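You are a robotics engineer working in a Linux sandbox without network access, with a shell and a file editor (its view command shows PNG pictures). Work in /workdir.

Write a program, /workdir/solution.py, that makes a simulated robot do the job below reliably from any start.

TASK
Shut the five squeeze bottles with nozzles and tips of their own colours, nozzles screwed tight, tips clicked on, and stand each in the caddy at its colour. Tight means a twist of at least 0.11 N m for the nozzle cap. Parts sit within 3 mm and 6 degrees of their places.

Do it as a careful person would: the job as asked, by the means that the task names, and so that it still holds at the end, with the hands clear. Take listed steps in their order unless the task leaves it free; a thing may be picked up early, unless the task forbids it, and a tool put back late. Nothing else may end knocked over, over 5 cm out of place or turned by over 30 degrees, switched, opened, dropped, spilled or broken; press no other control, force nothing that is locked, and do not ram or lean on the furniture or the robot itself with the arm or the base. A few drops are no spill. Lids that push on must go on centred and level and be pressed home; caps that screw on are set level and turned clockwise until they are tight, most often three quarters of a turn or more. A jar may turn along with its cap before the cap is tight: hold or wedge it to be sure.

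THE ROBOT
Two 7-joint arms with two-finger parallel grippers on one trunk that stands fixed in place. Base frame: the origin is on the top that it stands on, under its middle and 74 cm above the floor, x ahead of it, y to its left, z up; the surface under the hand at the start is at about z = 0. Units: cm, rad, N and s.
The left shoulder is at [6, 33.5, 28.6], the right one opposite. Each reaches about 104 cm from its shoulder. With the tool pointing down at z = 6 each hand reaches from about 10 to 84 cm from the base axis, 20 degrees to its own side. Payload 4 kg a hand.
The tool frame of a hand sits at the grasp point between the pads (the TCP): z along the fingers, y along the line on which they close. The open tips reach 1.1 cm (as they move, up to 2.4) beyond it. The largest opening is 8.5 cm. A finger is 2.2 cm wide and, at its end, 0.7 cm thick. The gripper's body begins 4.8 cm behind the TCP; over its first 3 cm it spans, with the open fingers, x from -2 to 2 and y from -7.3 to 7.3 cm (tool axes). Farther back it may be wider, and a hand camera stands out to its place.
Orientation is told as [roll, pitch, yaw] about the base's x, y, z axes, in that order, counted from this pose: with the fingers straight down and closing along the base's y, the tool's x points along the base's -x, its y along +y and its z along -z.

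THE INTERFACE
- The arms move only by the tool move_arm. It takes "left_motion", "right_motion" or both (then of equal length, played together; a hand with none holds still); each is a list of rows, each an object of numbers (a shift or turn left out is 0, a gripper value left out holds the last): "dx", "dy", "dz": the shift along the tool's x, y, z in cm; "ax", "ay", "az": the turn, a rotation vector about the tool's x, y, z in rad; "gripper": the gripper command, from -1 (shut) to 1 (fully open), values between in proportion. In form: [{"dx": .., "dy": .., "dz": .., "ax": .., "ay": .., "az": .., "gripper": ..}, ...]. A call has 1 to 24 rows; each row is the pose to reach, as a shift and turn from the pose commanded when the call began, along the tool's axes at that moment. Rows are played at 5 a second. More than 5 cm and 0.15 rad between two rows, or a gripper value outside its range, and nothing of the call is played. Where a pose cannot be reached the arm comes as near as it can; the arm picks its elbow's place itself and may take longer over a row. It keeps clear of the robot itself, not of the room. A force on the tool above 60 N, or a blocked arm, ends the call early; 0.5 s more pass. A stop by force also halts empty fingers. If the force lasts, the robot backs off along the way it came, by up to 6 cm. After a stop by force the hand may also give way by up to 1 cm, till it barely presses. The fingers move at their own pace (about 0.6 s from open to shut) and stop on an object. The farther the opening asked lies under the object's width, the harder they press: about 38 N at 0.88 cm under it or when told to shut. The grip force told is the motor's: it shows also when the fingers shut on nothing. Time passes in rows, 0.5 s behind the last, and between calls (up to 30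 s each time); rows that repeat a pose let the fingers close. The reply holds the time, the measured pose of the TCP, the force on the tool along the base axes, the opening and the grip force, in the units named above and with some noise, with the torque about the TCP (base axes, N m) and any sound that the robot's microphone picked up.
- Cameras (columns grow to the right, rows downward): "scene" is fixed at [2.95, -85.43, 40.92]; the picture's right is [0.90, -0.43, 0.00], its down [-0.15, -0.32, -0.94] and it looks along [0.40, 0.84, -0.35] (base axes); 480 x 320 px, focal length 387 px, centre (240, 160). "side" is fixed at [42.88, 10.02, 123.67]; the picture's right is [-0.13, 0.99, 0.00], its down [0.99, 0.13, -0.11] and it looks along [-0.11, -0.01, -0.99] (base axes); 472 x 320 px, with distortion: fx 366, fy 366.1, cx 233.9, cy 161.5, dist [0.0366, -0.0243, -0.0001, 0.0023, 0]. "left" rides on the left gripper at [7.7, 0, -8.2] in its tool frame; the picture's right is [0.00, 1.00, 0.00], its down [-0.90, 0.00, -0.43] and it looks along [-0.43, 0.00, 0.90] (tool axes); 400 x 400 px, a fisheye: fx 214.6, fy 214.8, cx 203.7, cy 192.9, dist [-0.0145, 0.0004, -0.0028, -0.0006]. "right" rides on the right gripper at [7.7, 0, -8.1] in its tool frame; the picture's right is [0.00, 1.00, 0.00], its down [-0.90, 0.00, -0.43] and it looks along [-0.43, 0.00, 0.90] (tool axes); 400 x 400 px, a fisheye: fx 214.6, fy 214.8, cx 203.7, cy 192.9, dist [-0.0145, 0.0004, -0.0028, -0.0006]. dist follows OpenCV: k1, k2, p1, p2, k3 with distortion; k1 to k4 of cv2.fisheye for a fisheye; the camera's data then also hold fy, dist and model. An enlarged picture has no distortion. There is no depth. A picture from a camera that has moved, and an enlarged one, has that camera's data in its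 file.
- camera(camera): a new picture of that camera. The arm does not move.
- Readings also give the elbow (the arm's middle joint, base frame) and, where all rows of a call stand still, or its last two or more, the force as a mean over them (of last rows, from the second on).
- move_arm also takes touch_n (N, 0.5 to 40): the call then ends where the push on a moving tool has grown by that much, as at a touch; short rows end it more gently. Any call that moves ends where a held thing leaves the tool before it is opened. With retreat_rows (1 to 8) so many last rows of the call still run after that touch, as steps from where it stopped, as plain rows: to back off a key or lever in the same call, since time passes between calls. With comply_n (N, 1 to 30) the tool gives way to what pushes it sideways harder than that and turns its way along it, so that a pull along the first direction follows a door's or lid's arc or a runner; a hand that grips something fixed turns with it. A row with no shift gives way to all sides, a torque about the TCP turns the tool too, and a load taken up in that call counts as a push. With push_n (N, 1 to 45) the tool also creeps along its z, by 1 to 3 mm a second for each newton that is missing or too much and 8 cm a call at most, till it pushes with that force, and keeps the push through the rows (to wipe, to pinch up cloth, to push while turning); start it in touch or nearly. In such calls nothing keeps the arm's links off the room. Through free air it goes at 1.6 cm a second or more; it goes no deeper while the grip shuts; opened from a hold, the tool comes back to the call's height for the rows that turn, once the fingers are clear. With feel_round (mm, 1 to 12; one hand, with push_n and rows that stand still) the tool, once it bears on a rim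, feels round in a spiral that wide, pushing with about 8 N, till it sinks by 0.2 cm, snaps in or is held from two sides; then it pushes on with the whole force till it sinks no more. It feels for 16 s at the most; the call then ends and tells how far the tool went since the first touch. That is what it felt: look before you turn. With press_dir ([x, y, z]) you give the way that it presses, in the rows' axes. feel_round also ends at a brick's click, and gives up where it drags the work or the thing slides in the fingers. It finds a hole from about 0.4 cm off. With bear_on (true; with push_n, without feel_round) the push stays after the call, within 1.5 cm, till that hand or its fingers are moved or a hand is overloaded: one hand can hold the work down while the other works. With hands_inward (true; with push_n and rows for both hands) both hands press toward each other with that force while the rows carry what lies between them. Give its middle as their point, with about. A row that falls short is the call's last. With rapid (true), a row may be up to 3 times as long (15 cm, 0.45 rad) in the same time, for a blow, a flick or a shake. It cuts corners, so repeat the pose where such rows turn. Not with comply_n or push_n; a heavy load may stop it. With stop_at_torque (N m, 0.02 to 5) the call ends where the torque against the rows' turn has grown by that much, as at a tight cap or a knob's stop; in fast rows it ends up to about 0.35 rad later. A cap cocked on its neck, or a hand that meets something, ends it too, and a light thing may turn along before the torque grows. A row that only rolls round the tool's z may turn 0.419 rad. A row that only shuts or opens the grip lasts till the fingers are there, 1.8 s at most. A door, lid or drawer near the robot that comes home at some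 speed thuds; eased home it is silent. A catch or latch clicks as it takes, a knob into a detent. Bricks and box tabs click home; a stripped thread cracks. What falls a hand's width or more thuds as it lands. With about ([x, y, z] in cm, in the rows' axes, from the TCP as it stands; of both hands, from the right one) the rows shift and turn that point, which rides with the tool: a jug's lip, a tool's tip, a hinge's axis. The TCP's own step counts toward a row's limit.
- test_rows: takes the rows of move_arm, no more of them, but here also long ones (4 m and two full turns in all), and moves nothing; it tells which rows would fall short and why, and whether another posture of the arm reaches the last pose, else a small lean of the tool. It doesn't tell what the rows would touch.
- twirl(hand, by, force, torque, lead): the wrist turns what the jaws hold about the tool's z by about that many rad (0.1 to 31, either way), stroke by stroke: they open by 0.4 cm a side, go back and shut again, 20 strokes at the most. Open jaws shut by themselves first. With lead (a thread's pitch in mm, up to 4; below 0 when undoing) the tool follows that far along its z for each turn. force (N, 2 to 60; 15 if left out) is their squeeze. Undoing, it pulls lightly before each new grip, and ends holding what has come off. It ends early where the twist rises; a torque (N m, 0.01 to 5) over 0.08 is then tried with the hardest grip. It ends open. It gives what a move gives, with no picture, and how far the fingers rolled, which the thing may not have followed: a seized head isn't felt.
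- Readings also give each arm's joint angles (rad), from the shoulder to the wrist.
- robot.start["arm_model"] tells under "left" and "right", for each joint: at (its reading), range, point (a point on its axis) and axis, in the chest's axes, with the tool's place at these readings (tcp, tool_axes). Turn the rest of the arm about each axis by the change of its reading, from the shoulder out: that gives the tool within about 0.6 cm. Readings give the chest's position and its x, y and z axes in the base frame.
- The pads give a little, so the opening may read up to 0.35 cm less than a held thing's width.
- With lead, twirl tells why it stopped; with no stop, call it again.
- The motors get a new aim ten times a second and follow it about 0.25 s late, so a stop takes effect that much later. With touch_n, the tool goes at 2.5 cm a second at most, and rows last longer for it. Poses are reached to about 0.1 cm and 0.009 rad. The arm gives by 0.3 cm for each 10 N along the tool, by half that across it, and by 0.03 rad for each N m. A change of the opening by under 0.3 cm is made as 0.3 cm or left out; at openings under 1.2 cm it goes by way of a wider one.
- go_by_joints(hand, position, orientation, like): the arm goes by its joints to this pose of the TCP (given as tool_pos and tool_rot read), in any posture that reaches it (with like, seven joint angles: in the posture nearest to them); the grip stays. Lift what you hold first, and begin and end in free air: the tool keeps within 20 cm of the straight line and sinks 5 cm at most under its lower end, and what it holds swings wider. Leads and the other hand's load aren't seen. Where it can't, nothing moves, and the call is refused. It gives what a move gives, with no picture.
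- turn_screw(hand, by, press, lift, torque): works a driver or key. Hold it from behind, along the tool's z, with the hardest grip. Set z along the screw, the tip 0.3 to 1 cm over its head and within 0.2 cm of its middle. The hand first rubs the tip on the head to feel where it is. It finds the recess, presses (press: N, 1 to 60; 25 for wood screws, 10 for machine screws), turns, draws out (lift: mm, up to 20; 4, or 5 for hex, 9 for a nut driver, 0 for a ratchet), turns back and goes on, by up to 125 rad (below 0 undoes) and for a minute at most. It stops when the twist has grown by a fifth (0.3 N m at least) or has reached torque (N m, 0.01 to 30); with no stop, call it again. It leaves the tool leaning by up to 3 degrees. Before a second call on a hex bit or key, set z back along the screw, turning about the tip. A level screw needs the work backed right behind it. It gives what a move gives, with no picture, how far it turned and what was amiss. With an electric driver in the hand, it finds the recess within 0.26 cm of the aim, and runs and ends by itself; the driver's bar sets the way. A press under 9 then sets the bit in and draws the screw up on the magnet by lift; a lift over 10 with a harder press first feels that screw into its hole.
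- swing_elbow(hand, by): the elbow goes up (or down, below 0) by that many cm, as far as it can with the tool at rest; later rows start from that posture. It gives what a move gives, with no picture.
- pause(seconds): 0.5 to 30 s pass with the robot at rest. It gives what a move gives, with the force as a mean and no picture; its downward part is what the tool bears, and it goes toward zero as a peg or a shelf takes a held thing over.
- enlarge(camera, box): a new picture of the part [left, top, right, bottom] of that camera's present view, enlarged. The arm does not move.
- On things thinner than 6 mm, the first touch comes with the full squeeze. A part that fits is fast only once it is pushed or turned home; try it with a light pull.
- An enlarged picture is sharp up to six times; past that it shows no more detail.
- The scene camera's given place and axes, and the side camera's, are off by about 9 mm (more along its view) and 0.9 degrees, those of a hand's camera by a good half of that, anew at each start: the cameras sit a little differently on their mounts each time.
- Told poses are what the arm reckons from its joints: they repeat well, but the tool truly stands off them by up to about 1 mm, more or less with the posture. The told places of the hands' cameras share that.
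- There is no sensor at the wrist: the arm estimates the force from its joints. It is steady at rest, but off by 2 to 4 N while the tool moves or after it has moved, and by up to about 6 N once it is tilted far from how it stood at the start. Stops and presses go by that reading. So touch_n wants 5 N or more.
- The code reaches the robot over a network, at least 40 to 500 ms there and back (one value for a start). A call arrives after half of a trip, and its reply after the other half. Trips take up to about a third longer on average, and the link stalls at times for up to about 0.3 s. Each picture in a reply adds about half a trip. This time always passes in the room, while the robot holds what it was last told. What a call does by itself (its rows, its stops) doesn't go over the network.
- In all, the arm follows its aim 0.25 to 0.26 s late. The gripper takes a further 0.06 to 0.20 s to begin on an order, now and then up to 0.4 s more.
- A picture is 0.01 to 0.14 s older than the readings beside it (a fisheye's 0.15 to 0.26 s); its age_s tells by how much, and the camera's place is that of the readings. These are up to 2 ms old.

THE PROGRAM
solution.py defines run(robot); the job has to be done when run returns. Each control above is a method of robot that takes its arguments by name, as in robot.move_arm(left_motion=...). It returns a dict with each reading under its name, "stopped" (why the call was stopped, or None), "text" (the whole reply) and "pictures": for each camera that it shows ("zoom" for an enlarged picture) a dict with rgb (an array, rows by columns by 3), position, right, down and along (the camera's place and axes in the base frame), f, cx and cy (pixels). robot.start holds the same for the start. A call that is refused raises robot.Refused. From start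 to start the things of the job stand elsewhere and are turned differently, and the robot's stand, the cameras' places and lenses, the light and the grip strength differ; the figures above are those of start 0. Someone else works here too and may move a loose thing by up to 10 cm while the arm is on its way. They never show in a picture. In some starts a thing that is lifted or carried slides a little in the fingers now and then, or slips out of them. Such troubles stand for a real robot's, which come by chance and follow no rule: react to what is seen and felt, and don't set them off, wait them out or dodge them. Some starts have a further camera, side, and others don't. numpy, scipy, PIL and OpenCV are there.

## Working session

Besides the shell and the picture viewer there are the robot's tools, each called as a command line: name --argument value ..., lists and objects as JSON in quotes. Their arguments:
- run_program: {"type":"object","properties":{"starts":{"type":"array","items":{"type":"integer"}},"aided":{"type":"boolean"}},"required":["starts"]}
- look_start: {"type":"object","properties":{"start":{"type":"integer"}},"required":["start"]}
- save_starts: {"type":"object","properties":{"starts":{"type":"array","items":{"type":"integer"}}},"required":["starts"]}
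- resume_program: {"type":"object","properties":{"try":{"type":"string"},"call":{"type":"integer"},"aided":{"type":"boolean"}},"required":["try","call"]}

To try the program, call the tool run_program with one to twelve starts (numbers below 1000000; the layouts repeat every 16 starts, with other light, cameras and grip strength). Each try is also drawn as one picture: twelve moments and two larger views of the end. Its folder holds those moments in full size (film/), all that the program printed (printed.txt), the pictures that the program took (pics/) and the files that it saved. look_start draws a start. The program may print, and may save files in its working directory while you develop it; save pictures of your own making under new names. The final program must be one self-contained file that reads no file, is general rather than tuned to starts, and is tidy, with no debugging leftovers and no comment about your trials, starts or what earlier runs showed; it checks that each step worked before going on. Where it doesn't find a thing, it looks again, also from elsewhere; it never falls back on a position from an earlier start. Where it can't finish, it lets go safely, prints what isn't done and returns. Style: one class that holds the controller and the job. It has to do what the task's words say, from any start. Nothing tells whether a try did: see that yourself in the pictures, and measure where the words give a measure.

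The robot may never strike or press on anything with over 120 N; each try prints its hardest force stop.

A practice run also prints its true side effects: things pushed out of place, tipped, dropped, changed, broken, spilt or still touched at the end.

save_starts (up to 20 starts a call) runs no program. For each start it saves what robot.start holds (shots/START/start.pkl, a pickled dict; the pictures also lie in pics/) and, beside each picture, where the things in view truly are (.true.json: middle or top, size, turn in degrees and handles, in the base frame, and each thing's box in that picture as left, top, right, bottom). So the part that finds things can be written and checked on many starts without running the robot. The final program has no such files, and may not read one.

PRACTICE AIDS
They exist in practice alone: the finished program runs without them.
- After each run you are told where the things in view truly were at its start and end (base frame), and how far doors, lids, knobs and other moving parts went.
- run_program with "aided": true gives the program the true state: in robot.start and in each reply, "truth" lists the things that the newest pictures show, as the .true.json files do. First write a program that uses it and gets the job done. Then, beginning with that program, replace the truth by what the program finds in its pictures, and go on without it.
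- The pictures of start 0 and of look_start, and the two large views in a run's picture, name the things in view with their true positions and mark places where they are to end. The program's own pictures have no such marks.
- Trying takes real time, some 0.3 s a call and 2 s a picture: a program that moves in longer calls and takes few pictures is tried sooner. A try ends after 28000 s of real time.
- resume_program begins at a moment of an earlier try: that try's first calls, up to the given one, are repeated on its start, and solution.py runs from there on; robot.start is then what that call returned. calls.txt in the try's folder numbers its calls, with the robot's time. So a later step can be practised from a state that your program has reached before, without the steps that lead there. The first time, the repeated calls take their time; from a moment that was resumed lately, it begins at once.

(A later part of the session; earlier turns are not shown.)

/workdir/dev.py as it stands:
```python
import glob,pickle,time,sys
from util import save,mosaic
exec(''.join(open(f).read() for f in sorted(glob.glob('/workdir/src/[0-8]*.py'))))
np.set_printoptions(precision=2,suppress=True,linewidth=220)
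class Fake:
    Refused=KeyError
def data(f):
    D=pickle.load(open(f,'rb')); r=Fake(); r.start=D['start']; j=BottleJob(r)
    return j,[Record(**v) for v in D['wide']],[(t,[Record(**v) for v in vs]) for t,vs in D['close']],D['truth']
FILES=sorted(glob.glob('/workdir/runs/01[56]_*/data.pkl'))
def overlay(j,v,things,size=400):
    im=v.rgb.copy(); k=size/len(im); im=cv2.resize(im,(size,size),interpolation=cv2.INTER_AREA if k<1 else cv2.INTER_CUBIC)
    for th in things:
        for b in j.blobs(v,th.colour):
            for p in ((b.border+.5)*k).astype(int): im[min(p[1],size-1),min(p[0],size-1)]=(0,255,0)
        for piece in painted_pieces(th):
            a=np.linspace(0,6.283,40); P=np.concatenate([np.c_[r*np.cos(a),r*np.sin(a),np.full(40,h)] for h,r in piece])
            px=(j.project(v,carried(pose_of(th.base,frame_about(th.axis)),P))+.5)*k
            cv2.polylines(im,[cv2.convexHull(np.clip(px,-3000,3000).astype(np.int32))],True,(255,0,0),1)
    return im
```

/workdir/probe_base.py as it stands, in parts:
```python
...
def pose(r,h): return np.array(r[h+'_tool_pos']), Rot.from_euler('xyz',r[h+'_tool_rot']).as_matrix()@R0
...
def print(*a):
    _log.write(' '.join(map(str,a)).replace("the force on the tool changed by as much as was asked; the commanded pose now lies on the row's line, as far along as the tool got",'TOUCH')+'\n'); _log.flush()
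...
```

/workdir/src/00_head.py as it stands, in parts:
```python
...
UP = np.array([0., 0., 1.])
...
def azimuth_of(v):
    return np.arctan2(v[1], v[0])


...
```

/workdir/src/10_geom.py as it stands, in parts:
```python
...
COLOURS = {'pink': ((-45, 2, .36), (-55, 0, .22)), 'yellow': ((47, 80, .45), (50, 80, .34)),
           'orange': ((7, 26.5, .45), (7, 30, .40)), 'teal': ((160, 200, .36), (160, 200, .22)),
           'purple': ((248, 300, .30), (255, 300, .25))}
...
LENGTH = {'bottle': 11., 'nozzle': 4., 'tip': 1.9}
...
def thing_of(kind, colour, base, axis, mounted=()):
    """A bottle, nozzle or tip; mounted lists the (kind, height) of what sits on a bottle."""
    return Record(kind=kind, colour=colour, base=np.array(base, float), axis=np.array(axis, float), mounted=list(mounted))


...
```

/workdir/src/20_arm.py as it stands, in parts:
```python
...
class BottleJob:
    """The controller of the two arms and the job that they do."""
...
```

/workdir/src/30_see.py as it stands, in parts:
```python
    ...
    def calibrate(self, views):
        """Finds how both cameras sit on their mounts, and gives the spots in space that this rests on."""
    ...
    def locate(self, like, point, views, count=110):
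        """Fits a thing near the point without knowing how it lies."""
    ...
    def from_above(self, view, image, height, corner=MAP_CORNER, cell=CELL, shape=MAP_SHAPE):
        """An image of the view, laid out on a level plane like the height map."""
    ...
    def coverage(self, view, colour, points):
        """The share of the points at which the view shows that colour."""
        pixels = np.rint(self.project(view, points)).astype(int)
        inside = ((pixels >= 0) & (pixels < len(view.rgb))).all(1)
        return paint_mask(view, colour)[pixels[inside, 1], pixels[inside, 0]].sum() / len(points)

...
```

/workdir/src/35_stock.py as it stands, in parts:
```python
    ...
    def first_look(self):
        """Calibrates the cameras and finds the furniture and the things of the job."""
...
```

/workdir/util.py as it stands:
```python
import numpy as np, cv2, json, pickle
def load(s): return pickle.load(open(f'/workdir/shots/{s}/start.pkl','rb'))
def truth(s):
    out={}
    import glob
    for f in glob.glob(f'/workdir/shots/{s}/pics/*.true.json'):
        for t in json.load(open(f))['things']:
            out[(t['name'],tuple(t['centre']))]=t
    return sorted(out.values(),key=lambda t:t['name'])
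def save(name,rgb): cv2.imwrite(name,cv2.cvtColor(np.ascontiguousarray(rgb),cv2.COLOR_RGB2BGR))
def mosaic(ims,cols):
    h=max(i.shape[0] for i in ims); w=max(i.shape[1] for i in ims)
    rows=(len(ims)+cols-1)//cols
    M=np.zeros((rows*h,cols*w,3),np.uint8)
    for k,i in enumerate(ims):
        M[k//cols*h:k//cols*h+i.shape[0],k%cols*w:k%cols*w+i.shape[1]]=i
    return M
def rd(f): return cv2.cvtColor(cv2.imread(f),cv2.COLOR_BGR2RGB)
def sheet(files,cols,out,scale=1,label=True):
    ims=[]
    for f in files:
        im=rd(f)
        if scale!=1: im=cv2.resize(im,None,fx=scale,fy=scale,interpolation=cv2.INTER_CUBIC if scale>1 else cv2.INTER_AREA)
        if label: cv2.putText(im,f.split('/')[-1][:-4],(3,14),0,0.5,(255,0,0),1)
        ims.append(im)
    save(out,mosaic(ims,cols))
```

```bash
cd /workdir && cat >> dev.py <<'E'
import util
def view(run,n):
    d=pickle.load(open(f'/workdir/runs/{run}/views/{n}.pkl','rb')); d['rgb']=cv2.imdecode(d.pop('png'),1); d.pop('hsv',0); return Record(**d)
def job_of(run):
    r=Fake(); r.start=pickle.load(open(f'/workdir/runs/{run}/views/start.pkl','rb')); return BottleJob(r)
def look(run,cached=True):
    import os
    j=job_of(run); V=[view(run,n) for n in range(1,15)]; j.survey=lambda: V
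    f=f'/workdir/runs/{run}/cal.pkl'
    if cached and os.path.exists(f):
        j.lens_error,P=pickle.load(open(f,'rb')); j.calibrate=lambda v: P
    else:
        P=j.calibrate(V); pickle.dump((j.lens_error,P),open(f,'wb')); j.calibrate=lambda v: P
    j.first_look(); return j,V
def ortho(j,W):
    O=np.array([np.stack([j.from_above(v,v.rgb[...,k].astype('f4'),.9) for k in range(3)],-1) for v in W]); O[O.max(-1)<60]=np.nan
    with warnings.catch_warnings():
        warnings.simplefilter('ignore'); O=np.nan_to_num(np.nanmedian(O,0)).astype('u1')
    for lv,col in ((.5,(255,0,0)),(1.45,(0,0,255))):
        cv2.drawContours(O,cv2.findContours(np.uint8(j.furniture>lv),cv2.RETR_LIST,cv2.CHAIN_APPROX_NONE)[0],-1,col,1)
    return O[130:540,130:930]
NAME={'bottle': 'squeeze bottle', 'nozzle': 'nozzle cap', 'tip': 'tip cap'}
E
cat > t12.py <<'E'
from dev import *
ims=[]
for run in sys.argv[1:]:
    run=run.rstrip('/').split('/')[-1]; j,V=look(run); s=int(run.split('start')[1])%16; T=util.truth(s); out=[]
    for k,t in j.things.items():
        if k in j.lost: out.append(f'LOST {k}'); continue
        c=t.base+t.axis*LENGTH[t.kind]/2; u=min([u for u in T if u['name']==NAME[t.kind]],key=lambda u:np.linalg.norm(c-u['centre'])); e=c-u['centre']
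        if np.linalg.norm(e)>.3: out.append(f'{k} {c} err {e} tilt {np.degrees(np.arccos(t.axis[2])):.0f}/{u["tilt"]}')
    c=[t for t in T if t['name']=='bottle caddy'][0]
    print(run,j.caddy.pose[:2,3]-c['centre'][:2],round(np.degrees(azimuth_of(j.caddy.pose[:3,0]))-c['yaw'],1),[int(j.caddy.slots[c]) for c in COLOURS],*out,sep='  ')
    ims.append(ortho(j,V))
save('v/a.png',mosaic(ims,2))
E
python t12.py runs/017_*; head -30 runs/017_start4/log.txt | cut -c1-150
```

```text
017_start0  [-0.3  -0.15]  -0.1  [-2, -1, 0, 1, 2]  ('nozzle', 'purple') [27.85  4.02  2.3 ] err [-0.05 -0.18  0.9 ] tilt 90/90
017_start1  [-0.1  0.1]  0.1  [-2, -1, 0, 1, 2]  ('bottle', 'teal') [26.75 29.34  5.5 ] err [ 0.25  0.14 -0.9 ] tilt 0/0  ('nozzle', 'yellow') [ 51.06 -30.62   2.3 ] err [-0.34  0.18  0.9 ] tilt 90/90  LOST ('nozzle', 'purple')  ('tip', 'orange') [ 43.42 -39.05   1.55] err [-0.28  0.15  0.85] tilt 90/90  LOST ('tip', 'purple')
017_start2  [-0.2   0.11]  0.2  [-2, -1, 0, 1, 2]  ('bottle', 'teal') [28.4  27.65  5.5 ] err [ 0.3   0.15 -0.9 ] tilt 0/0
017_start3  [-0.04 -0.04]  -0.5  [-2, -1, 0, 1, 2]  ('bottle', 'pink') [33.42 53.88  6.4 ] err [0.32 0.08 0.  ] tilt 0/0  ('bottle', 'teal') [22.7  38.26  6.4 ] err [ 0.3  -0.54  0.  ] tilt 0/0  ('bottle', 'purple') [21.44 49.71  6.4 ] err [0.24 0.21 0.  ] tilt 0/0
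017_start4  [0.06 0.23]  -0.3  [-2, -1, 0, 1, 2]  LOST ('bottle', 'teal')
017_start5  [-0.17 -0.24]  0.4  [-2, -1, 0, 1, 2]  LOST ('bottle', 'teal')  LOST ('bottle', 'purple')
017_start6  [-0.04 -0.12]  -0.2  [-2, -1, 0, 1, 2]  ('bottle', 'purple') [28.72 40.11  5.5 ] err [ 0.12  0.41 -0.9 ] tilt 0/0
017_start7  [0.21 0.03]  -0.2  [-2, -1, 0, 1, 2]  ('bottle', 'pink') [39.14 35.97  5.5 ] err [ 0.44 -0.03 -0.9 ] tilt 0/0  ('bottle', 'orange') [38.41 27.04  6.4 ] err [ 0.01 -0.36  0.  ] tilt 0/0  LOST ('bottle', 'teal')  ('bottle', 'purple') [29.01 32.16  5.5 ] err [ 0.41  0.16 -0.9 ] tilt 0/0  ('nozzle', 'orange') [ 34.02 -31.99   2.5 ] err [-0.28  0.01  0.2 ] tilt 84/90  ('tip', 'purple') [ 30.49 -30.78   1.79] err [-0.11  0.02  0.29] tilt 114/90
0s #0 first_look 
0s #0  survey 
1s #1   travel right, [<[ 39.41 -12.    34.72] x[-1.   -0.   -0.04] z[ 0.04  0.   -1.  ]>]
19s #8   travel right, [<[ 43.05 -34.6   34.58] x[-0.99  0.09 -0.08] z[ 0.08 -0.01 -1.  ]>]
28s #15   travel right, [<[ 35.37 -52.17  34.61] x[-0.86  0.5   0.13] z[-0.11  0.07 -0.99]>]
35s #22   travel right, [<[ 21.89 -51.47  34.2 ] x[-0.41  0.89  0.2 ] z[-0.08  0.18 -0.98]>]
43s #29   travel right, [<[ 11.86 -48.78  33.92] x[0.49 0.84 0.23] z[ 0.12  0.2  -0.97]>]
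53s #36   travel right, [<[ 21.86 -14.78  33.92] x[0.49 0.84 0.23] z[ 0.12  0.2  -0.97]>]
67s #43   travel right, [<[ 25.59 -12.43  33.59] x[-0.95 -0.17  0.27] z[-0.26 -0.05 -0.96]>]
83s #51   travel left, [<[39.41 12.   34.72] x[-1.    0.   -0.04] z[ 0.04 -0.   -1.  ]>]
88s #58   travel left, [<[43.05 34.6  34.58] x[-0.99 -0.09 -0.08] z[ 0.08  0.01 -1.  ]>]
97s #65   travel left, [<[35.37 52.17 34.61] x[-0.86 -0.5   0.13] z[-0.11 -0.07 -0.99]>]
104s #72   travel left, [<[21.89 51.47 34.2 ] x[-0.41 -0.89  0.2 ] z[-0.08 -0.18 -0.98]>]
113s #79   travel left, [<[11.86 48.78 33.92] x[ 0.49 -0.84  0.23] z[ 0.12 -0.2  -0.97]>]
123s #86   travel left, [<[21.86 14.78 33.92] x[ 0.49 -0.84  0.23] z[ 0.12 -0.2  -0.97]>]
136s #93   travel left, [<[25.59 12.43 33.59] x[-0.95  0.17  0.27] z[-0.26  0.05 -0.96]>]
148s #100  find_caddy -> {pose=<[30.76  4.03  0.  ] x[-1.    0.02  0.  ] z[0. 0. 1.]> slots={'pink': np.float64(-2.0), 'yellow': np.float64(-1.0), 'or
    found b:pink [39.57 35.31  0.9 ] [0. 0. 1.] 
    found b:yellow [27.01 43.14  0.9 ] [0. 0. 1.] 
    found b:orange [30.89 28.51  0.9 ] [0. 0. 1.] 
    lost ('bottle', 'teal')
    found b:purple [23.97 41.89  2.05] [-0.99  0.13  0.  ] 
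    found n:pink [ 47.06 -30.56   2.3 ] [-0.97  0.26  0.  ] 
    found n:yellow [ 28.48 -18.9    1.37] [-0.01  0.99  0.14] 
    found n:orange [ 33.69 -34.1    2.3 ] [0.01 1.   0.  ] 
    found n:teal [17.25 -7.75  1.4 ] [0.89 0.45 0.  ] 
    found n:purple [ 52.11 -33.49   1.4 ] [-0.01  1.    0.  ] 
    found t:pink [ 42.96 -48.55   0.65] [-0.25 -0.97  0.  ] 
    found t:yellow [ 12.87 -17.75   0.65] [-0.19  0.98  0.  ] 
    found t:orange [ 36.27 -39.66   1.55] [-0.79 -0.61  0.  ] 
```

View /workdir/v/a.png

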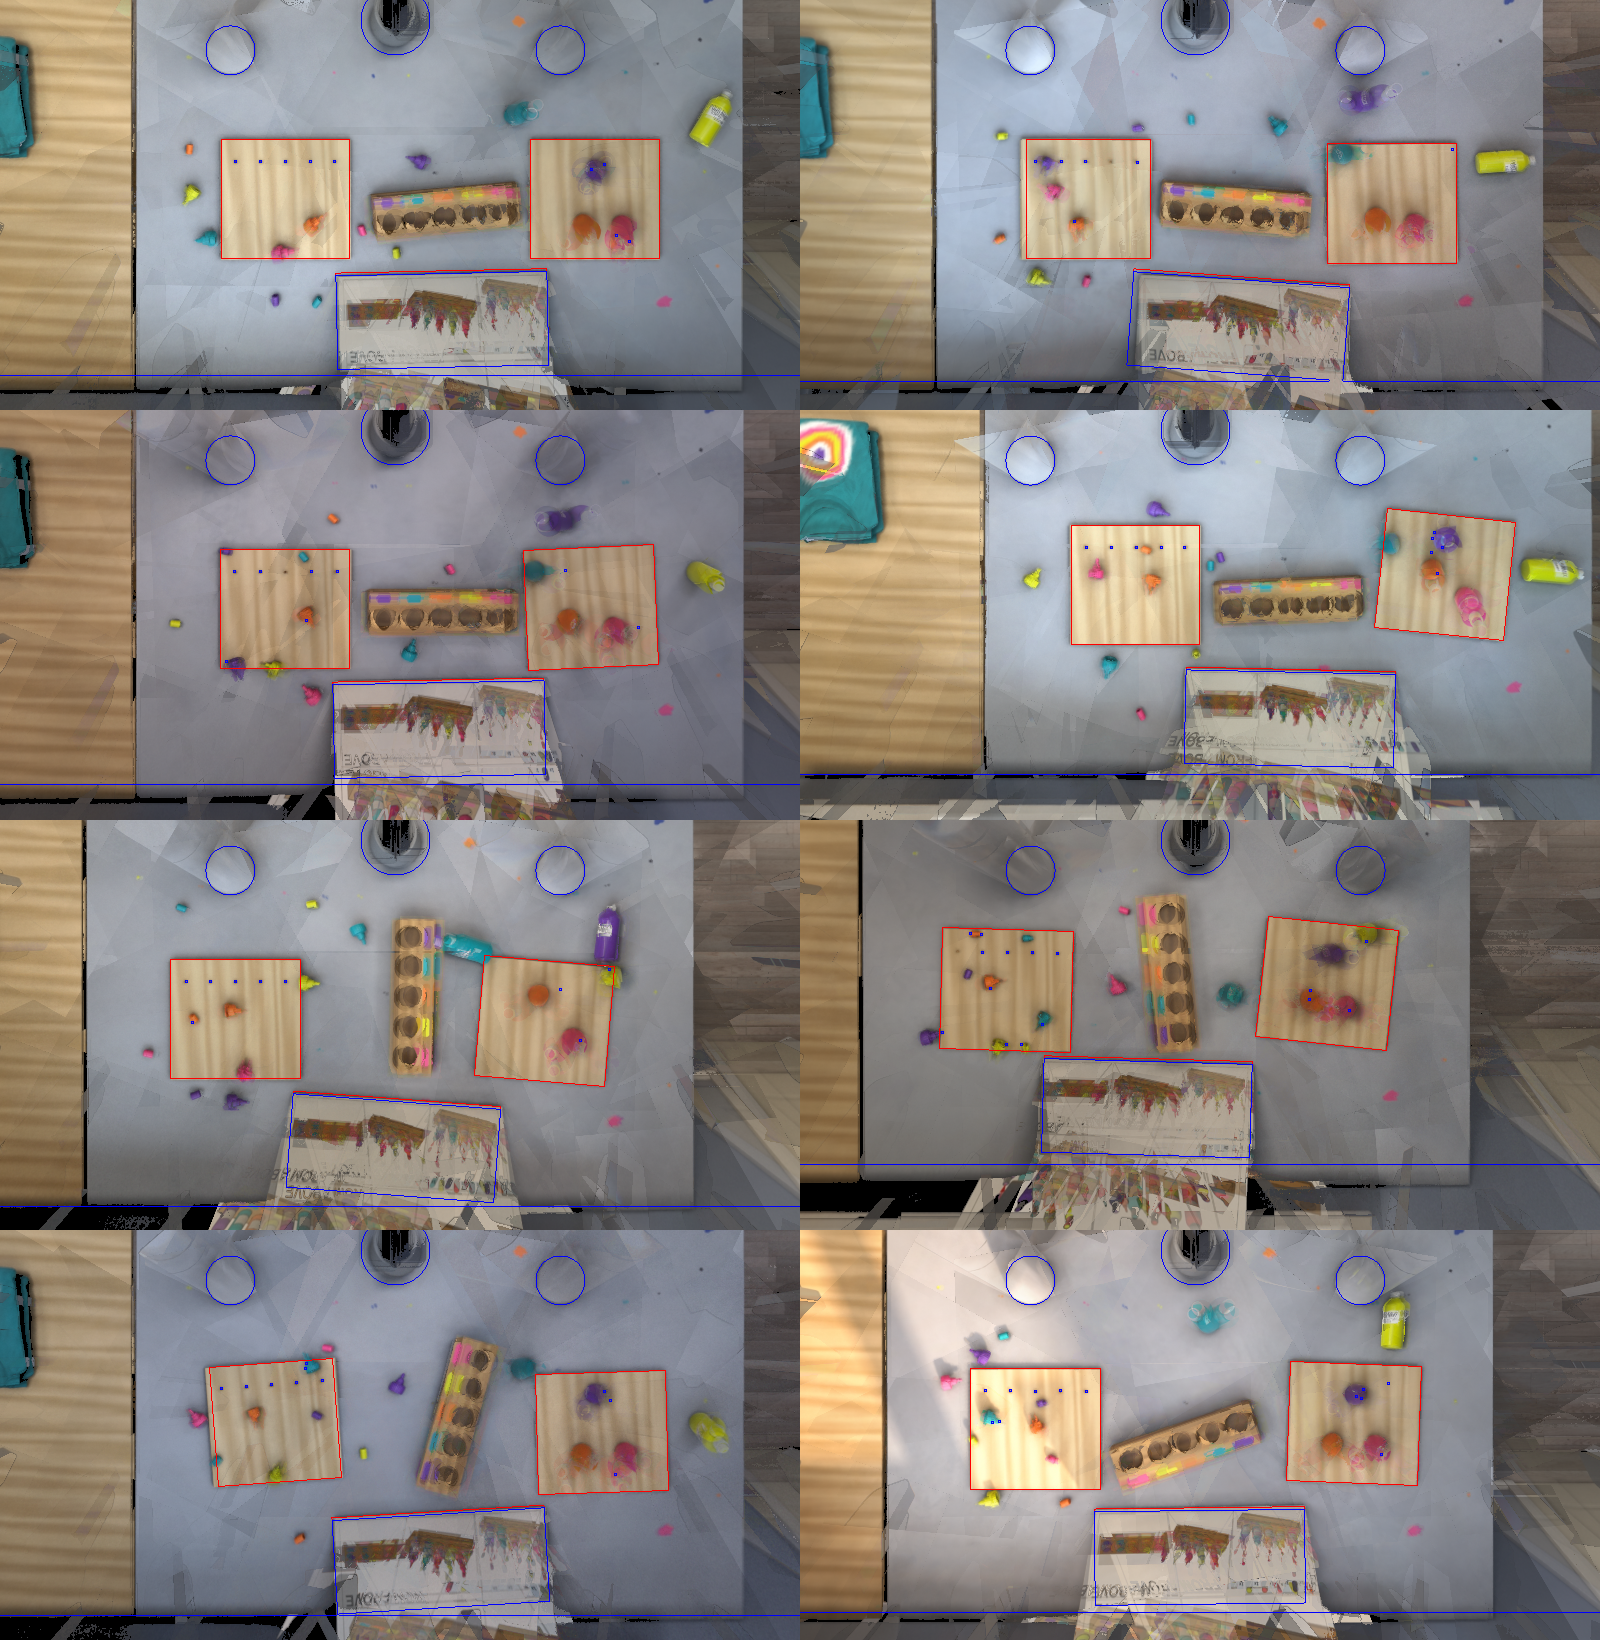

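```bash
cd /workdir && cat t4.py; cat > t13.py <<'E'
from dev import *
for run in sys.argv[1:]:
    run=run.rstrip('/').split('/')[-1]; j,V=look(run); s=int(run.split('start')[1])%16; T=util.truth(s); out=[]
    print(run,*[np.r_[e[:3],np.degrees(e[3:])] for e in j.lens_error.values()])
    for u in T:
        if u['name']=='bottle caddy': continue
        kind=[k for k in NAME if NAME[k]==u['name']][0]; c=np.array(u['centre'])
        col=max(COLOURS,key=lambda col:sum(j.coverage(v,col,c[None]) for v in V))
        th,sh=j.locate(thing_of(kind,col,[0,0,0],UP),c,V,50)
        out.append('%s%s %.2f %s'%(kind[0],col[:2],sh,(th.base+th.axis*LENGTH[kind]/2-c).round(1)))
    print('  ',*out[:5]); print('  ',*out[5:10])
E
python t13.py runs/017_start[0157]
```

```text
from dev import *
def check(j,close):
    E=[]
    for t,vs in close:
        if t['name']!='tip cap': continue
        c=np.array(t['centre'])
        for v in vs:
            best=None
            for col in COLOURS:
                n,l,st,ce=cv2.connectedComponentsWithStats(paint_mask(v,col))
                for k in range(1,n):
                    if st[k,4]>1500:
                        o,d=j.rays(v,ce[k:k+1]); e=o[0]+d[0]*((c-o[0])@d[0])-c
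                        if best is None or np.linalg.norm(e)<np.linalg.norm(best): best=e
            if best is not None: E.append(best)
    E=np.array(E); return np.median(E,0),np.sqrt((E**2).sum(1).mean()).round(2)
for f in FILES:
    j,W,C,T=data(f); t=time.time(); b=check(j,C)
    P=j.calibrate(W)
    print(f[14:26],len(P),round(time.time()-t,1),*[np.r_[e[:3],np.degrees(e[3:])] for e in j.lens_error.values()],'before',b[1],'after',*check(j,C))
    pickle.dump((j.lens_error,P),open(f.replace('data','cal'),'wb'))
017_start0 [-0.2  -0.42 -1.37  0.07 -0.09 -0.19] [0.01 0.18 0.84 0.43 0.29 0.25]Traceback (most recent call last):
  File "/workdir/t13.py", line 9, in <module>
    th,sh=j.locate(thing_of(kind,col,[0,0,0],UP),c,V,50)
          ~~~~~~~~^^^^^^^^^^^^^^^^^^^^^^^^^^^^^^^^^^^^^^
  File "<string>", line 742, in locate
  File "<string>", line 700, in outline
dev.Setback: nothing pink is in view
```

```bash
cd /workdir && python - <<'E'
from dev import *
for a,b in (('015_start0','017_start0'),('016_start3','017_start3'),('016_start4','017_start4'),('016_start7','017_start7')):
    for r in (a,b):
        L,P=pickle.load(open(f'runs/{r}/cal.pkl','rb')); print(r,*[np.r_[e[:3],np.degrees(e[3:])] for e in L.values()],len(P))
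E
sed -i 's/col=max(COLOURS,key=lambda col:sum(j.coverage(v,col,c\[None\]) for v in V))/col=max(COLOURS,key=lambda col:sum(j.coverage(v,col,c[None]+.3*np.r_[np.eye(3),-np.eye(3)]) for v in V))/; s/        th,sh=j.locate(thing_of(kind,col,\[0,0,0\],UP),c,V,50)/        try: th,sh=j.locate(thing_of(kind,col,[0,0,0],UP),c,V,50)\n        except Setback: out.append("?"); continue/' t13.py; python t13.py runs/017_start[0157]
```

```text
015_start0 [-0.21 -0.48 -1.17  0.1  -0.06 -0.26] [-0.15  0.08  1.    0.43  0.46  0.22] 194
017_start0 [-0.2  -0.42 -1.37  0.07 -0.09 -0.19] [0.01 0.18 0.84 0.43 0.29 0.25] 1123
016_start3 [ 0.33  0.57  0.59 -0.14  0.32  0.12] [ 0.62  0.69 -0.43  0.19 -0.01 -0.18] 586
017_start3 [ 0.32  0.54  0.58 -0.15  0.32  0.15] [ 0.58  0.73 -0.31  0.22  0.09 -0.22] 988
016_start4 [-0.35 -0.07 -0.4  -0.37  0.17  0.16] [ 0.47 -0.24  0.21  0.25 -0.26 -0.05] 670
017_start4 [-0.24  0.07 -0.48 -0.16  0.2   0.02] [ 0.45 -0.12  0.05  0.27 -0.25 -0.16] 1371
016_start7 [-0.43 -0.22 -0.35 -0.31  0.05 -0.46] [-0.15 -0.24  0.9   0.33  0.34 -0.55] 730
017_start7 [-0.49 -0.25 -0.28 -0.35  0.14 -0.55] [-0.14 -0.21  0.85  0.32  0.32 -0.55] 1395
017_start0 [-0.2  -0.42 -1.37  0.07 -0.09 -0.19] [0.01 0.18 0.84 0.43 0.29 0.25]
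   npi 0.80 [-0.1  0.   0.3] nye 0.86 [0.  0.  0.3] nor 0.68 [-0.2  0.   0.4] nte 0.85 [-0.   0.1  0.3] npu 0.86 [-0.  -0.1  0.6]
   bpi 0.52 [-0.  -0.1  0.1] bye 0.62 [-0.  -0.   0.2] bor 0.64 [-0.1 -0.1  0.1] bte 0.59 [-0.  -0.2  0.4] bpu 0.48 [ 0.   0.  -0.2]
017_start1 [-0.07  0.5  -0.71 -0.04 -0.69 -0.47] [-0.01  0.56  0.54  0.5  -0.06  0.17]
   npi 0.71 [-0.1  0.   0.6] nye 0.87 [-0.2  0.1  0.6] nor 0.61 [-0.1  0.   0.4] nte 0.51 [0.1 0.  0.4] npu 0.81 [-0.   0.   0.7]
   bpi 0.41 [ 0.2  0.1 -0.3] bye 0.67 [ 0.1  0.3 -0.3] bor 0.64 [ 0.1  0.1 -0.3] bte 0.38 [ 0.2  0.2 -0.5] bpu 0.55 [ 0.2  0.1 -0.3]
017_start5 [ 0.46 -0.1  -0.49  0.41 -0.61  0.07] [-0.2  -0.41  0.5  -0.21  0.27  0.39]
   npi 0.74 [-0.1 -0.   0.2] nye 0.83 [0.  0.1 0.2] nor 0.61 [0.  0.1 0.1] nte 0.81 [0.  0.1 0.3] npu 0.85 [0.  0.1 0.2]
   bpi 0.41 [-0.2 -0.   0.1] bye 0.50 [-0.2  0.1  0.2] bor 0.43 [-0.2  0.2  0.1] bte 0.41 [-0.3 -0.2 -0.4] bpu 0.35 [-0.5 -2.4  1.7]
017_start7 [-0.49 -0.25 -0.28 -0.35  0.14 -0.55] [-0.14 -0.21  0.85  0.32  0.32 -0.55]
   npi 0.74 [-0.1  0.   0.1] nye 0.83 [-0.1 -0.1  0.1] nor 0.61 [-0.2  0.   0. ] nte 0.76 [-0.1  0.   0.2] npu 0.89 [-0.  -0.   0.2]
   bpi 0.45 [ 0.3 -0.1 -0.5] ? bor 0.49 [ 0.2 -0.1 -0.4] bte 0.31 [ 0.1 -0.2 -0.6] bpu 0.30 [ 0.3  0.1 -0.8]
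```

```bash
cd /workdir && ls && wc -l src/* && cat src/00_head.py src/10_geom.py
```

```text
__pycache__
dev.py
g1.py
k1.py
last.sh
m_look.py
mk.sh
pics
probe2.py
probe_base.py
runs
shots
solution.py
src
start0
t1.py
t10.py
t11.py
t12.py
t13.py
t2.py
t3.py
t4.py
t5.py
t6.py
t7.py
t8.py
t9.py
util.py
v
zs.py
  130 src/00_head.py
  165 src/10_geom.py
  321 src/20_arm.py
  301 src/30_see.py
  193 src/35_stock.py
  215 src/40_hand.py
  378 src/50_job.py
   93 src/90_debug.py
 1796 total
"""Shuts five squeeze bottles with their nozzles and tips and stands them in the caddy.

Lengths are in cm and poses are 4 x 4 matrices in the base frame.  A bottle, a nozzle
and a tip are solids of revolution, told by the middle of their lower end (``base``)
and the direction to their upper end (``axis``).
"""
import collections
import functools
import itertools
import warnings
from types import SimpleNamespace as Record

import cv2
import numpy as np
from scipy.ndimage import map_coordinates
from scipy.optimize import least_squares
from scipy.spatial import cKDTree
from scipy.spatial.transform import Rotation

HANDS = ('left', 'right')
SIDE = {'left': 1, 'right': -1}
OTHER = {'left': 'right', 'right': 'left'}
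UP = np.array([0., 0., 1.])
FINGERS_DOWN = np.diag([-1., 1., -1.])

# The arms
UPPER_ARM, FOREARM, WRIST_TO_TCP = 42.08, 31.44, 30.95
JOINT_SIGNS = {'left': np.array([-1, 1, 1, 1, 1, 1, 1]), 'right': np.array([1, 1, -1, 1, -1, 1, -1])}
SWINGS, BRANCHES = np.tile(np.linspace(-1.35, 1.35, 13), 2), np.repeat([1, -1], 13)
LINK_RADIUS, LINK_MARGIN, PAD_MARGIN, TRAVEL_MARGIN = 4.8, 5.6, .15, 3.
FULL_OPENING = 8.5
LENS = np.array([7.7, 0., -8.2])
LENS_SLANT = np.radians(25.5)


def unit(v):
    return v / np.linalg.norm(v, axis=-1, keepdims=True)


def heading(azimuth):
    return np.array([np.cos(azimuth), np.sin(azimuth), 0.])


def azimuth_of(v):
    return np.arctan2(v[1], v[0])


def turn(rotvec):
    return Rotation.from_rotvec(rotvec).as_matrix()


def turns(axis, angles):
    """Rotation matrices about a coordinate axis, for an array of angles."""
    i, j = (axis + 1) % 3, (axis + 2) % 3
    out = np.zeros(np.shape(angles) + (3, 3))
    out[..., axis, axis] = 1
    out[..., i, i] = out[..., j, j] = np.cos(angles)
    out[..., j, i] = np.sin(angles)
    out[..., i, j] = -np.sin(angles)
    return out


def pose_of(position, axes=np.eye(3)):
    pose = np.eye(4)
    pose[:3, :3], pose[:3, 3] = axes, position
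    return pose


def shifted(pose, by):
    return pose_of(pose[:3, 3] + by, pose[:3, :3])


def backed(pose, by):
    return shifted(pose, -by * pose[:3, 2])


def carried(poses, points):
    """Points given in the frame of one pose or of many, in the base frame."""
    return points @ np.swapaxes(poses[..., :3, :3], -1, -2) + poses[..., None, :3, 3]


def tool_axes(azimuth, tilt=0.):
    """Fingers down with the camera toward the azimuth; a tilt leans the hand to that side."""
    out = heading(azimuth)
    x, z = np.cos(tilt) * out - np.sin(tilt) * UP, -np.sin(tilt) * out - np.cos(tilt) * UP
    return np.column_stack([x, np.cross(z, x), z])


def viewpoint(target, azimuth, slant, distance):
    """The tool pose whose camera looks at the target from that azimuth, slanted from above."""
    axes = tool_axes(azimuth, slant - LENS_SLANT)
    lens = target + distance * (np.sin(slant) * heading(azimuth) + np.cos(slant) * UP)
    return pose_of(lens - axes @ LENS, axes)


def between(corners):
    """Joint angles in small steps along straight legs."""
    return np.concatenate([np.linspace(a, b, 3 + int(np.abs(b - a).max() / .15 + np.abs(b - a)[:6].max() / .1))
                           for a, b in zip(corners, corners[1:])])


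def finger_reach(opening):
    """How far the fingers reach past the TCP."""
    return np.interp(opening, [1.3, 2.8, 4.2, 6, 8.5], [2.4, 2.35, 2.2, 1.88, 1.1])


@functools.lru_cache(64)
def hand_points(opening):
    """Points in the tool frame on the two pads, and on the rest of the hand."""
    def sheet(xs, corners, spacing):
        line = np.concatenate([np.linspace(a, b, 2 + int(np.linalg.norm(np.subtract(b, a)) / spacing))
                               for a, b in zip(corners, corners[1:])])
        return np.array([(x, side * y, z) for x in xs for y, z in line for side in (-1, 1)])

    def block(xs, y, z_low, z_high):
        return sheet(xs, [(0, z_low), (y, z_low), (y, z_high), (0, z_high)], 1.5)

    half, end = opening / 2, finger_reach(opening)
    pads = np.r_[sheet(np.linspace(-1.1, 1.1, 5), [(half, end), (half + .65, end)], .4),
                 sheet((-1.1, 0, 1.1), [(half, end - 3.7), (half, end), (half + .65, end), (half + .65, end - .6),
                                        (half + 1.4, end - .7), (half + 1.4, end - 3.7)], .6)]
    rings = [(radius * np.cos(a), radius * np.sin(a), z) for a in np.arange(16) * np.pi / 8
             for radius, z in ((3.75, -9.5), (3.75, -11), (4.6, -13))]
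    body = np.concatenate([
        sheet((-1.9, 0, 1.9), [(half + 1.4, end - 3.7), (half + 3.4, end - 5), (6.3 + .13 * opening, -7.2), (3.75, -10)], 1.3),
        sheet((-2, 0, 2), [(half, end - 4.5), (min(half, 1.5), -4.8), (0, -4.8)], 1.3), rings,
        block((6.7, 8.3, 10), 1.5, -12, -8.2), block((5, 6.6, 8.2), 4.6, -17, -13.6), block((-5.3, -3.8), 2.5, -12.6, -8.2)])
    return pads, body


CIRCLE = np.array([heading(a) for a in np.arange(72) * np.pi / 36])

# Paint colours: lowest hue, highest hue and least saturation; then the same where the picture is burnt out
COLOURS = {'pink': ((-45, 2, .36), (-55, 0, .22)), 'yellow': ((47, 80, .45), (50, 80, .34)),
           'orange': ((7, 26.5, .45), (7, 30, .40)), 'teal': ((160, 200, .36), (160, 200, .22)),
           'purple': ((248, 300, .30), (255, 300, .25))}
WOOD = ((24, 50, .20), (28, 64, .10))

# Convex pieces of each kind of thing, as circles (height, radius) about its axis
SHAPES = {'bottle': [[(0, 1.9), (.15, 2.05), (8.65, 2.05), (9.1, 1.8), (9.5, 1.15)]],
          'nozzle': [[(0, 1.36), (.08, 1.4), (1.5, 1.4), (1.62, 1.27)], [(1.6, .68), (2.72, .53)],
                     [(2.7, .29), (3.8, .29), (4, .17)]],
          'tip': [[(0, .58), (.07, .65), (1.68, .65), (1.83, .58), (1.9, .44)]]}
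NECK = [(9.4, .95), (11, .95)]
LENGTH = {'bottle': 11., 'nozzle': 4., 'tip': 1.9}
RADIUS = {'bottle': 2.05, 'nozzle': 1.4, 'tip': .65}
PICTURE_AREA = {'bottle': (9, 70), 'nozzle': (3.3, 13), 'tip': (.9, 4.6)}
TIP_SEAM = 1.22

# What can sit on a bottle, with its height over the bottle's foot
LOOSE_NOZZLE, TIGHT_NOZZLE = ('nozzle', 10.25), ('nozzle', 9.7)
LOOSE_TIP, CLICKED_TIP = ('tip', 12.55), ('tip', 12.45)

# The furniture
CADDY_SIZE = np.array([29.2, 8., 4.2])
CADDY_FLOOR, HOLE_RADIUS, HOLE_PITCH, LABEL_TO_HOLE, HOLE_TO_MIDDLE = 1., 2.17, 5.5, 3.72, 1.1
LEAFLET_SIZE = (42., 19.3, 27.)
BOARD_HEIGHT, PEG_HEIGHT = .9, 1.1

# Where the left hand holds a bottle in the air for the right one to work on
HOLD_HEIGHT = 4.8
WORK_FOOT = np.array([31., -10., 20.])
HOLD_POSE = backed(pose_of(WORK_FOOT + HOLD_HEIGHT * UP, tool_axes(np.radians(-115), -np.pi / 2)), .5)
TIGHTENING_TORQUE = .22

# What the left camera looks at in a survey (x, y), from which azimuth and how slanted; the right one mirrors it
SURVEY = [(54, 12, 180, 28), (59, 36, -175, 30), (42, 56, -150, 18), (24, 56, -115, 14),
          (10, 52, -60, 12), (20, 18, -60, 12), (28, 12, 170, 10)]


def colour_mask(view, limits):
    if not hasattr(view, 'hsv'):
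        view.hsv = cv2.cvtColor(cv2.GaussianBlur(view.rgb.astype(np.float32) / 255, (0, 0), .7), cv2.COLOR_RGB2HSV)
    hue, saturation, value = np.moveaxis(view.hsv, -1, 0)
    plain, burnt = [((hue - low) % 360 < high - low) & (saturation > least) for low, high, least in limits]
    return (np.where(value > .97, burnt, plain) & (value > .1)).astype(np.uint8)


def paint_mask(view, colour):
    return cv2.morphologyEx(colour_mask(view, COLOURS[colour]), cv2.MORPH_OPEN, np.ones((3, 3), np.uint8))


def meet(origin_a, ray_a, origin_b, ray_b):
    """Where two rays come nearest, and by how much they miss each other."""
    normal = np.cross(ray_a, ray_b)
    size = np.maximum(np.linalg.norm(normal, axis=-1, keepdims=True), 1e-6)
    gap = origin_b - origin_a
    far = np.sum(np.cross(gap, ray_b) * normal, -1, keepdims=True) / size ** 2
    miss = np.sum(gap * normal, -1, keepdims=True) / size
    return origin_a + far * ray_a + miss * normal / size / 2, miss[..., 0]


def ray_distance(origins, rays, base, axis, pieces):
    """By how much each ray passes the outline of a solid of revolution; below zero inside it."""
    cosine = rays @ axis
    sine = np.sqrt(np.maximum(1 - cosine ** 2, 1e-9))
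    offset = origins - base
    offset = offset - np.sum(offset * rays, -1, keepdims=True) * rays
    along = offset @ axis / sine
    across = np.sqrt(np.maximum(np.sum(offset ** 2, -1) - along ** 2, 0))
    angle = np.radians(np.r_[-90, -87:-80:4, -76:-10:7, -8, -4, 0, 4, 8, 13:80:7, 83, 87, 90])
    rise, run = np.sin(angle), np.cos(angle)
    place = across[:, None] * run + along[:, None] * rise
    stretch = np.sqrt(run ** 2 + cosine[:, None] ** 2 * rise ** 2)
    climb = sine[:, None] * rise
    return np.min([(place - np.max([h * climb + r * stretch for h, r in piece], 0)).max(1) for piece in pieces], 0)


def frame_about(axis):
    """Axes whose z is the given direction and whose y is level."""
    y = unit(np.cross(UP, axis)) if abs(axis[2]) < .9999 else np.array([0., 1., 0.])
    x = unit(np.cross(y, axis))
    return np.column_stack([x, np.cross(axis, x), axis])


def thing_of(kind, colour, base, axis, mounted=()):
    """A bottle, nozzle or tip; mounted lists the (kind, height) of what sits on a bottle."""
    return Record(kind=kind, colour=colour, base=np.array(base, float), axis=np.array(axis, float), mounted=list(mounted))


def moved(thing, pose):
    return thing_of(thing.kind, thing.colour, carried(pose, thing.base[None])[0], pose[:3, :3] @ thing.axis, thing.mounted)


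def middle(thing):
    return thing.base + thing.axis * {'bottle': 4.6, 'nozzle': 1.25, 'tip': .95}[thing.kind]


def reversed_thing(thing):
    return thing_of(thing.kind, thing.colour, 2 * middle(thing) - thing.base, -thing.axis, thing.mounted)


def taken_apart(bottle):
    """The bare bottle and each part that sits on it."""
    return [thing_of(kind, bottle.colour, bottle.base + height * bottle.axis, bottle.axis)
            for kind, height in [('bottle', 0)] + bottle.mounted]


def stands(thing):
    return abs(thing.axis[2]) > .8


def key_of(thing):
    return thing.kind, thing.colour


def painted_pieces(thing):
    return [[(h + height, r) for h, r in piece] for kind, height in [(thing.kind, 0)] + thing.mounted for piece in SHAPES[kind]]


def surface(thing, spacing):
    """Points that cover the thing's skin."""
    rings = []
    for piece in painted_pieces(thing) + [NECK] * (thing.kind == 'bottle'):
        corners = np.array([(piece[0][0], 0), *piece, (piece[-1][0], 0)])
        for a, b in zip(corners, corners[1:]):
            for height, radius in np.linspace(a, b, 1 + int(np.linalg.norm(b - a) / spacing), endpoint=False):
                angles = np.linspace(0, 2 * np.pi, 4 + int(6.3 * radius / spacing), endpoint=False)
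                rings.append(np.c_[radius * np.cos(angles), radius * np.sin(angles), np.full(len(angles), height)])
    return carried(pose_of(thing.base, frame_about(thing.axis)), np.concatenate(rings))


def lowest(thing):
    """The height of the thing's lowest point."""
    return thing.base[2] + min(h * thing.axis[2] - r * np.hypot(*thing.axis[:2]) for piece in painted_pieces(thing) for h, r in piece)


def off_axis(point, thing):
    """Where a point lies along the thing's axis, and its offset from that axis."""
    along = (point - thing.base) @ thing.axis
    return along, point - thing.base - along * thing.axis


def angle_between(a, b):
    return np.arccos(np.clip(a @ b, -1, 1))


def turn_between(a, b):
    """The least turn that takes one direction into another."""
    return turn(unit(np.cross(a, b) + 1e-12) * angle_between(a, b))


# The height map of the table top
CELL, MAP_CORNER, MAP_SHAPE = .2, np.array([-30., -105.]), (600, 1050)


def cells(points):
    index = np.clip(np.rint((points[..., :2] - MAP_CORNER) / CELL).astype(int), 0, np.array(MAP_SHAPE) - 1)
    return index[..., 0], index[..., 1]


def map_points():
    return MAP_CORNER + CELL * np.stack(np.indices(MAP_SHAPE), -1)
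```

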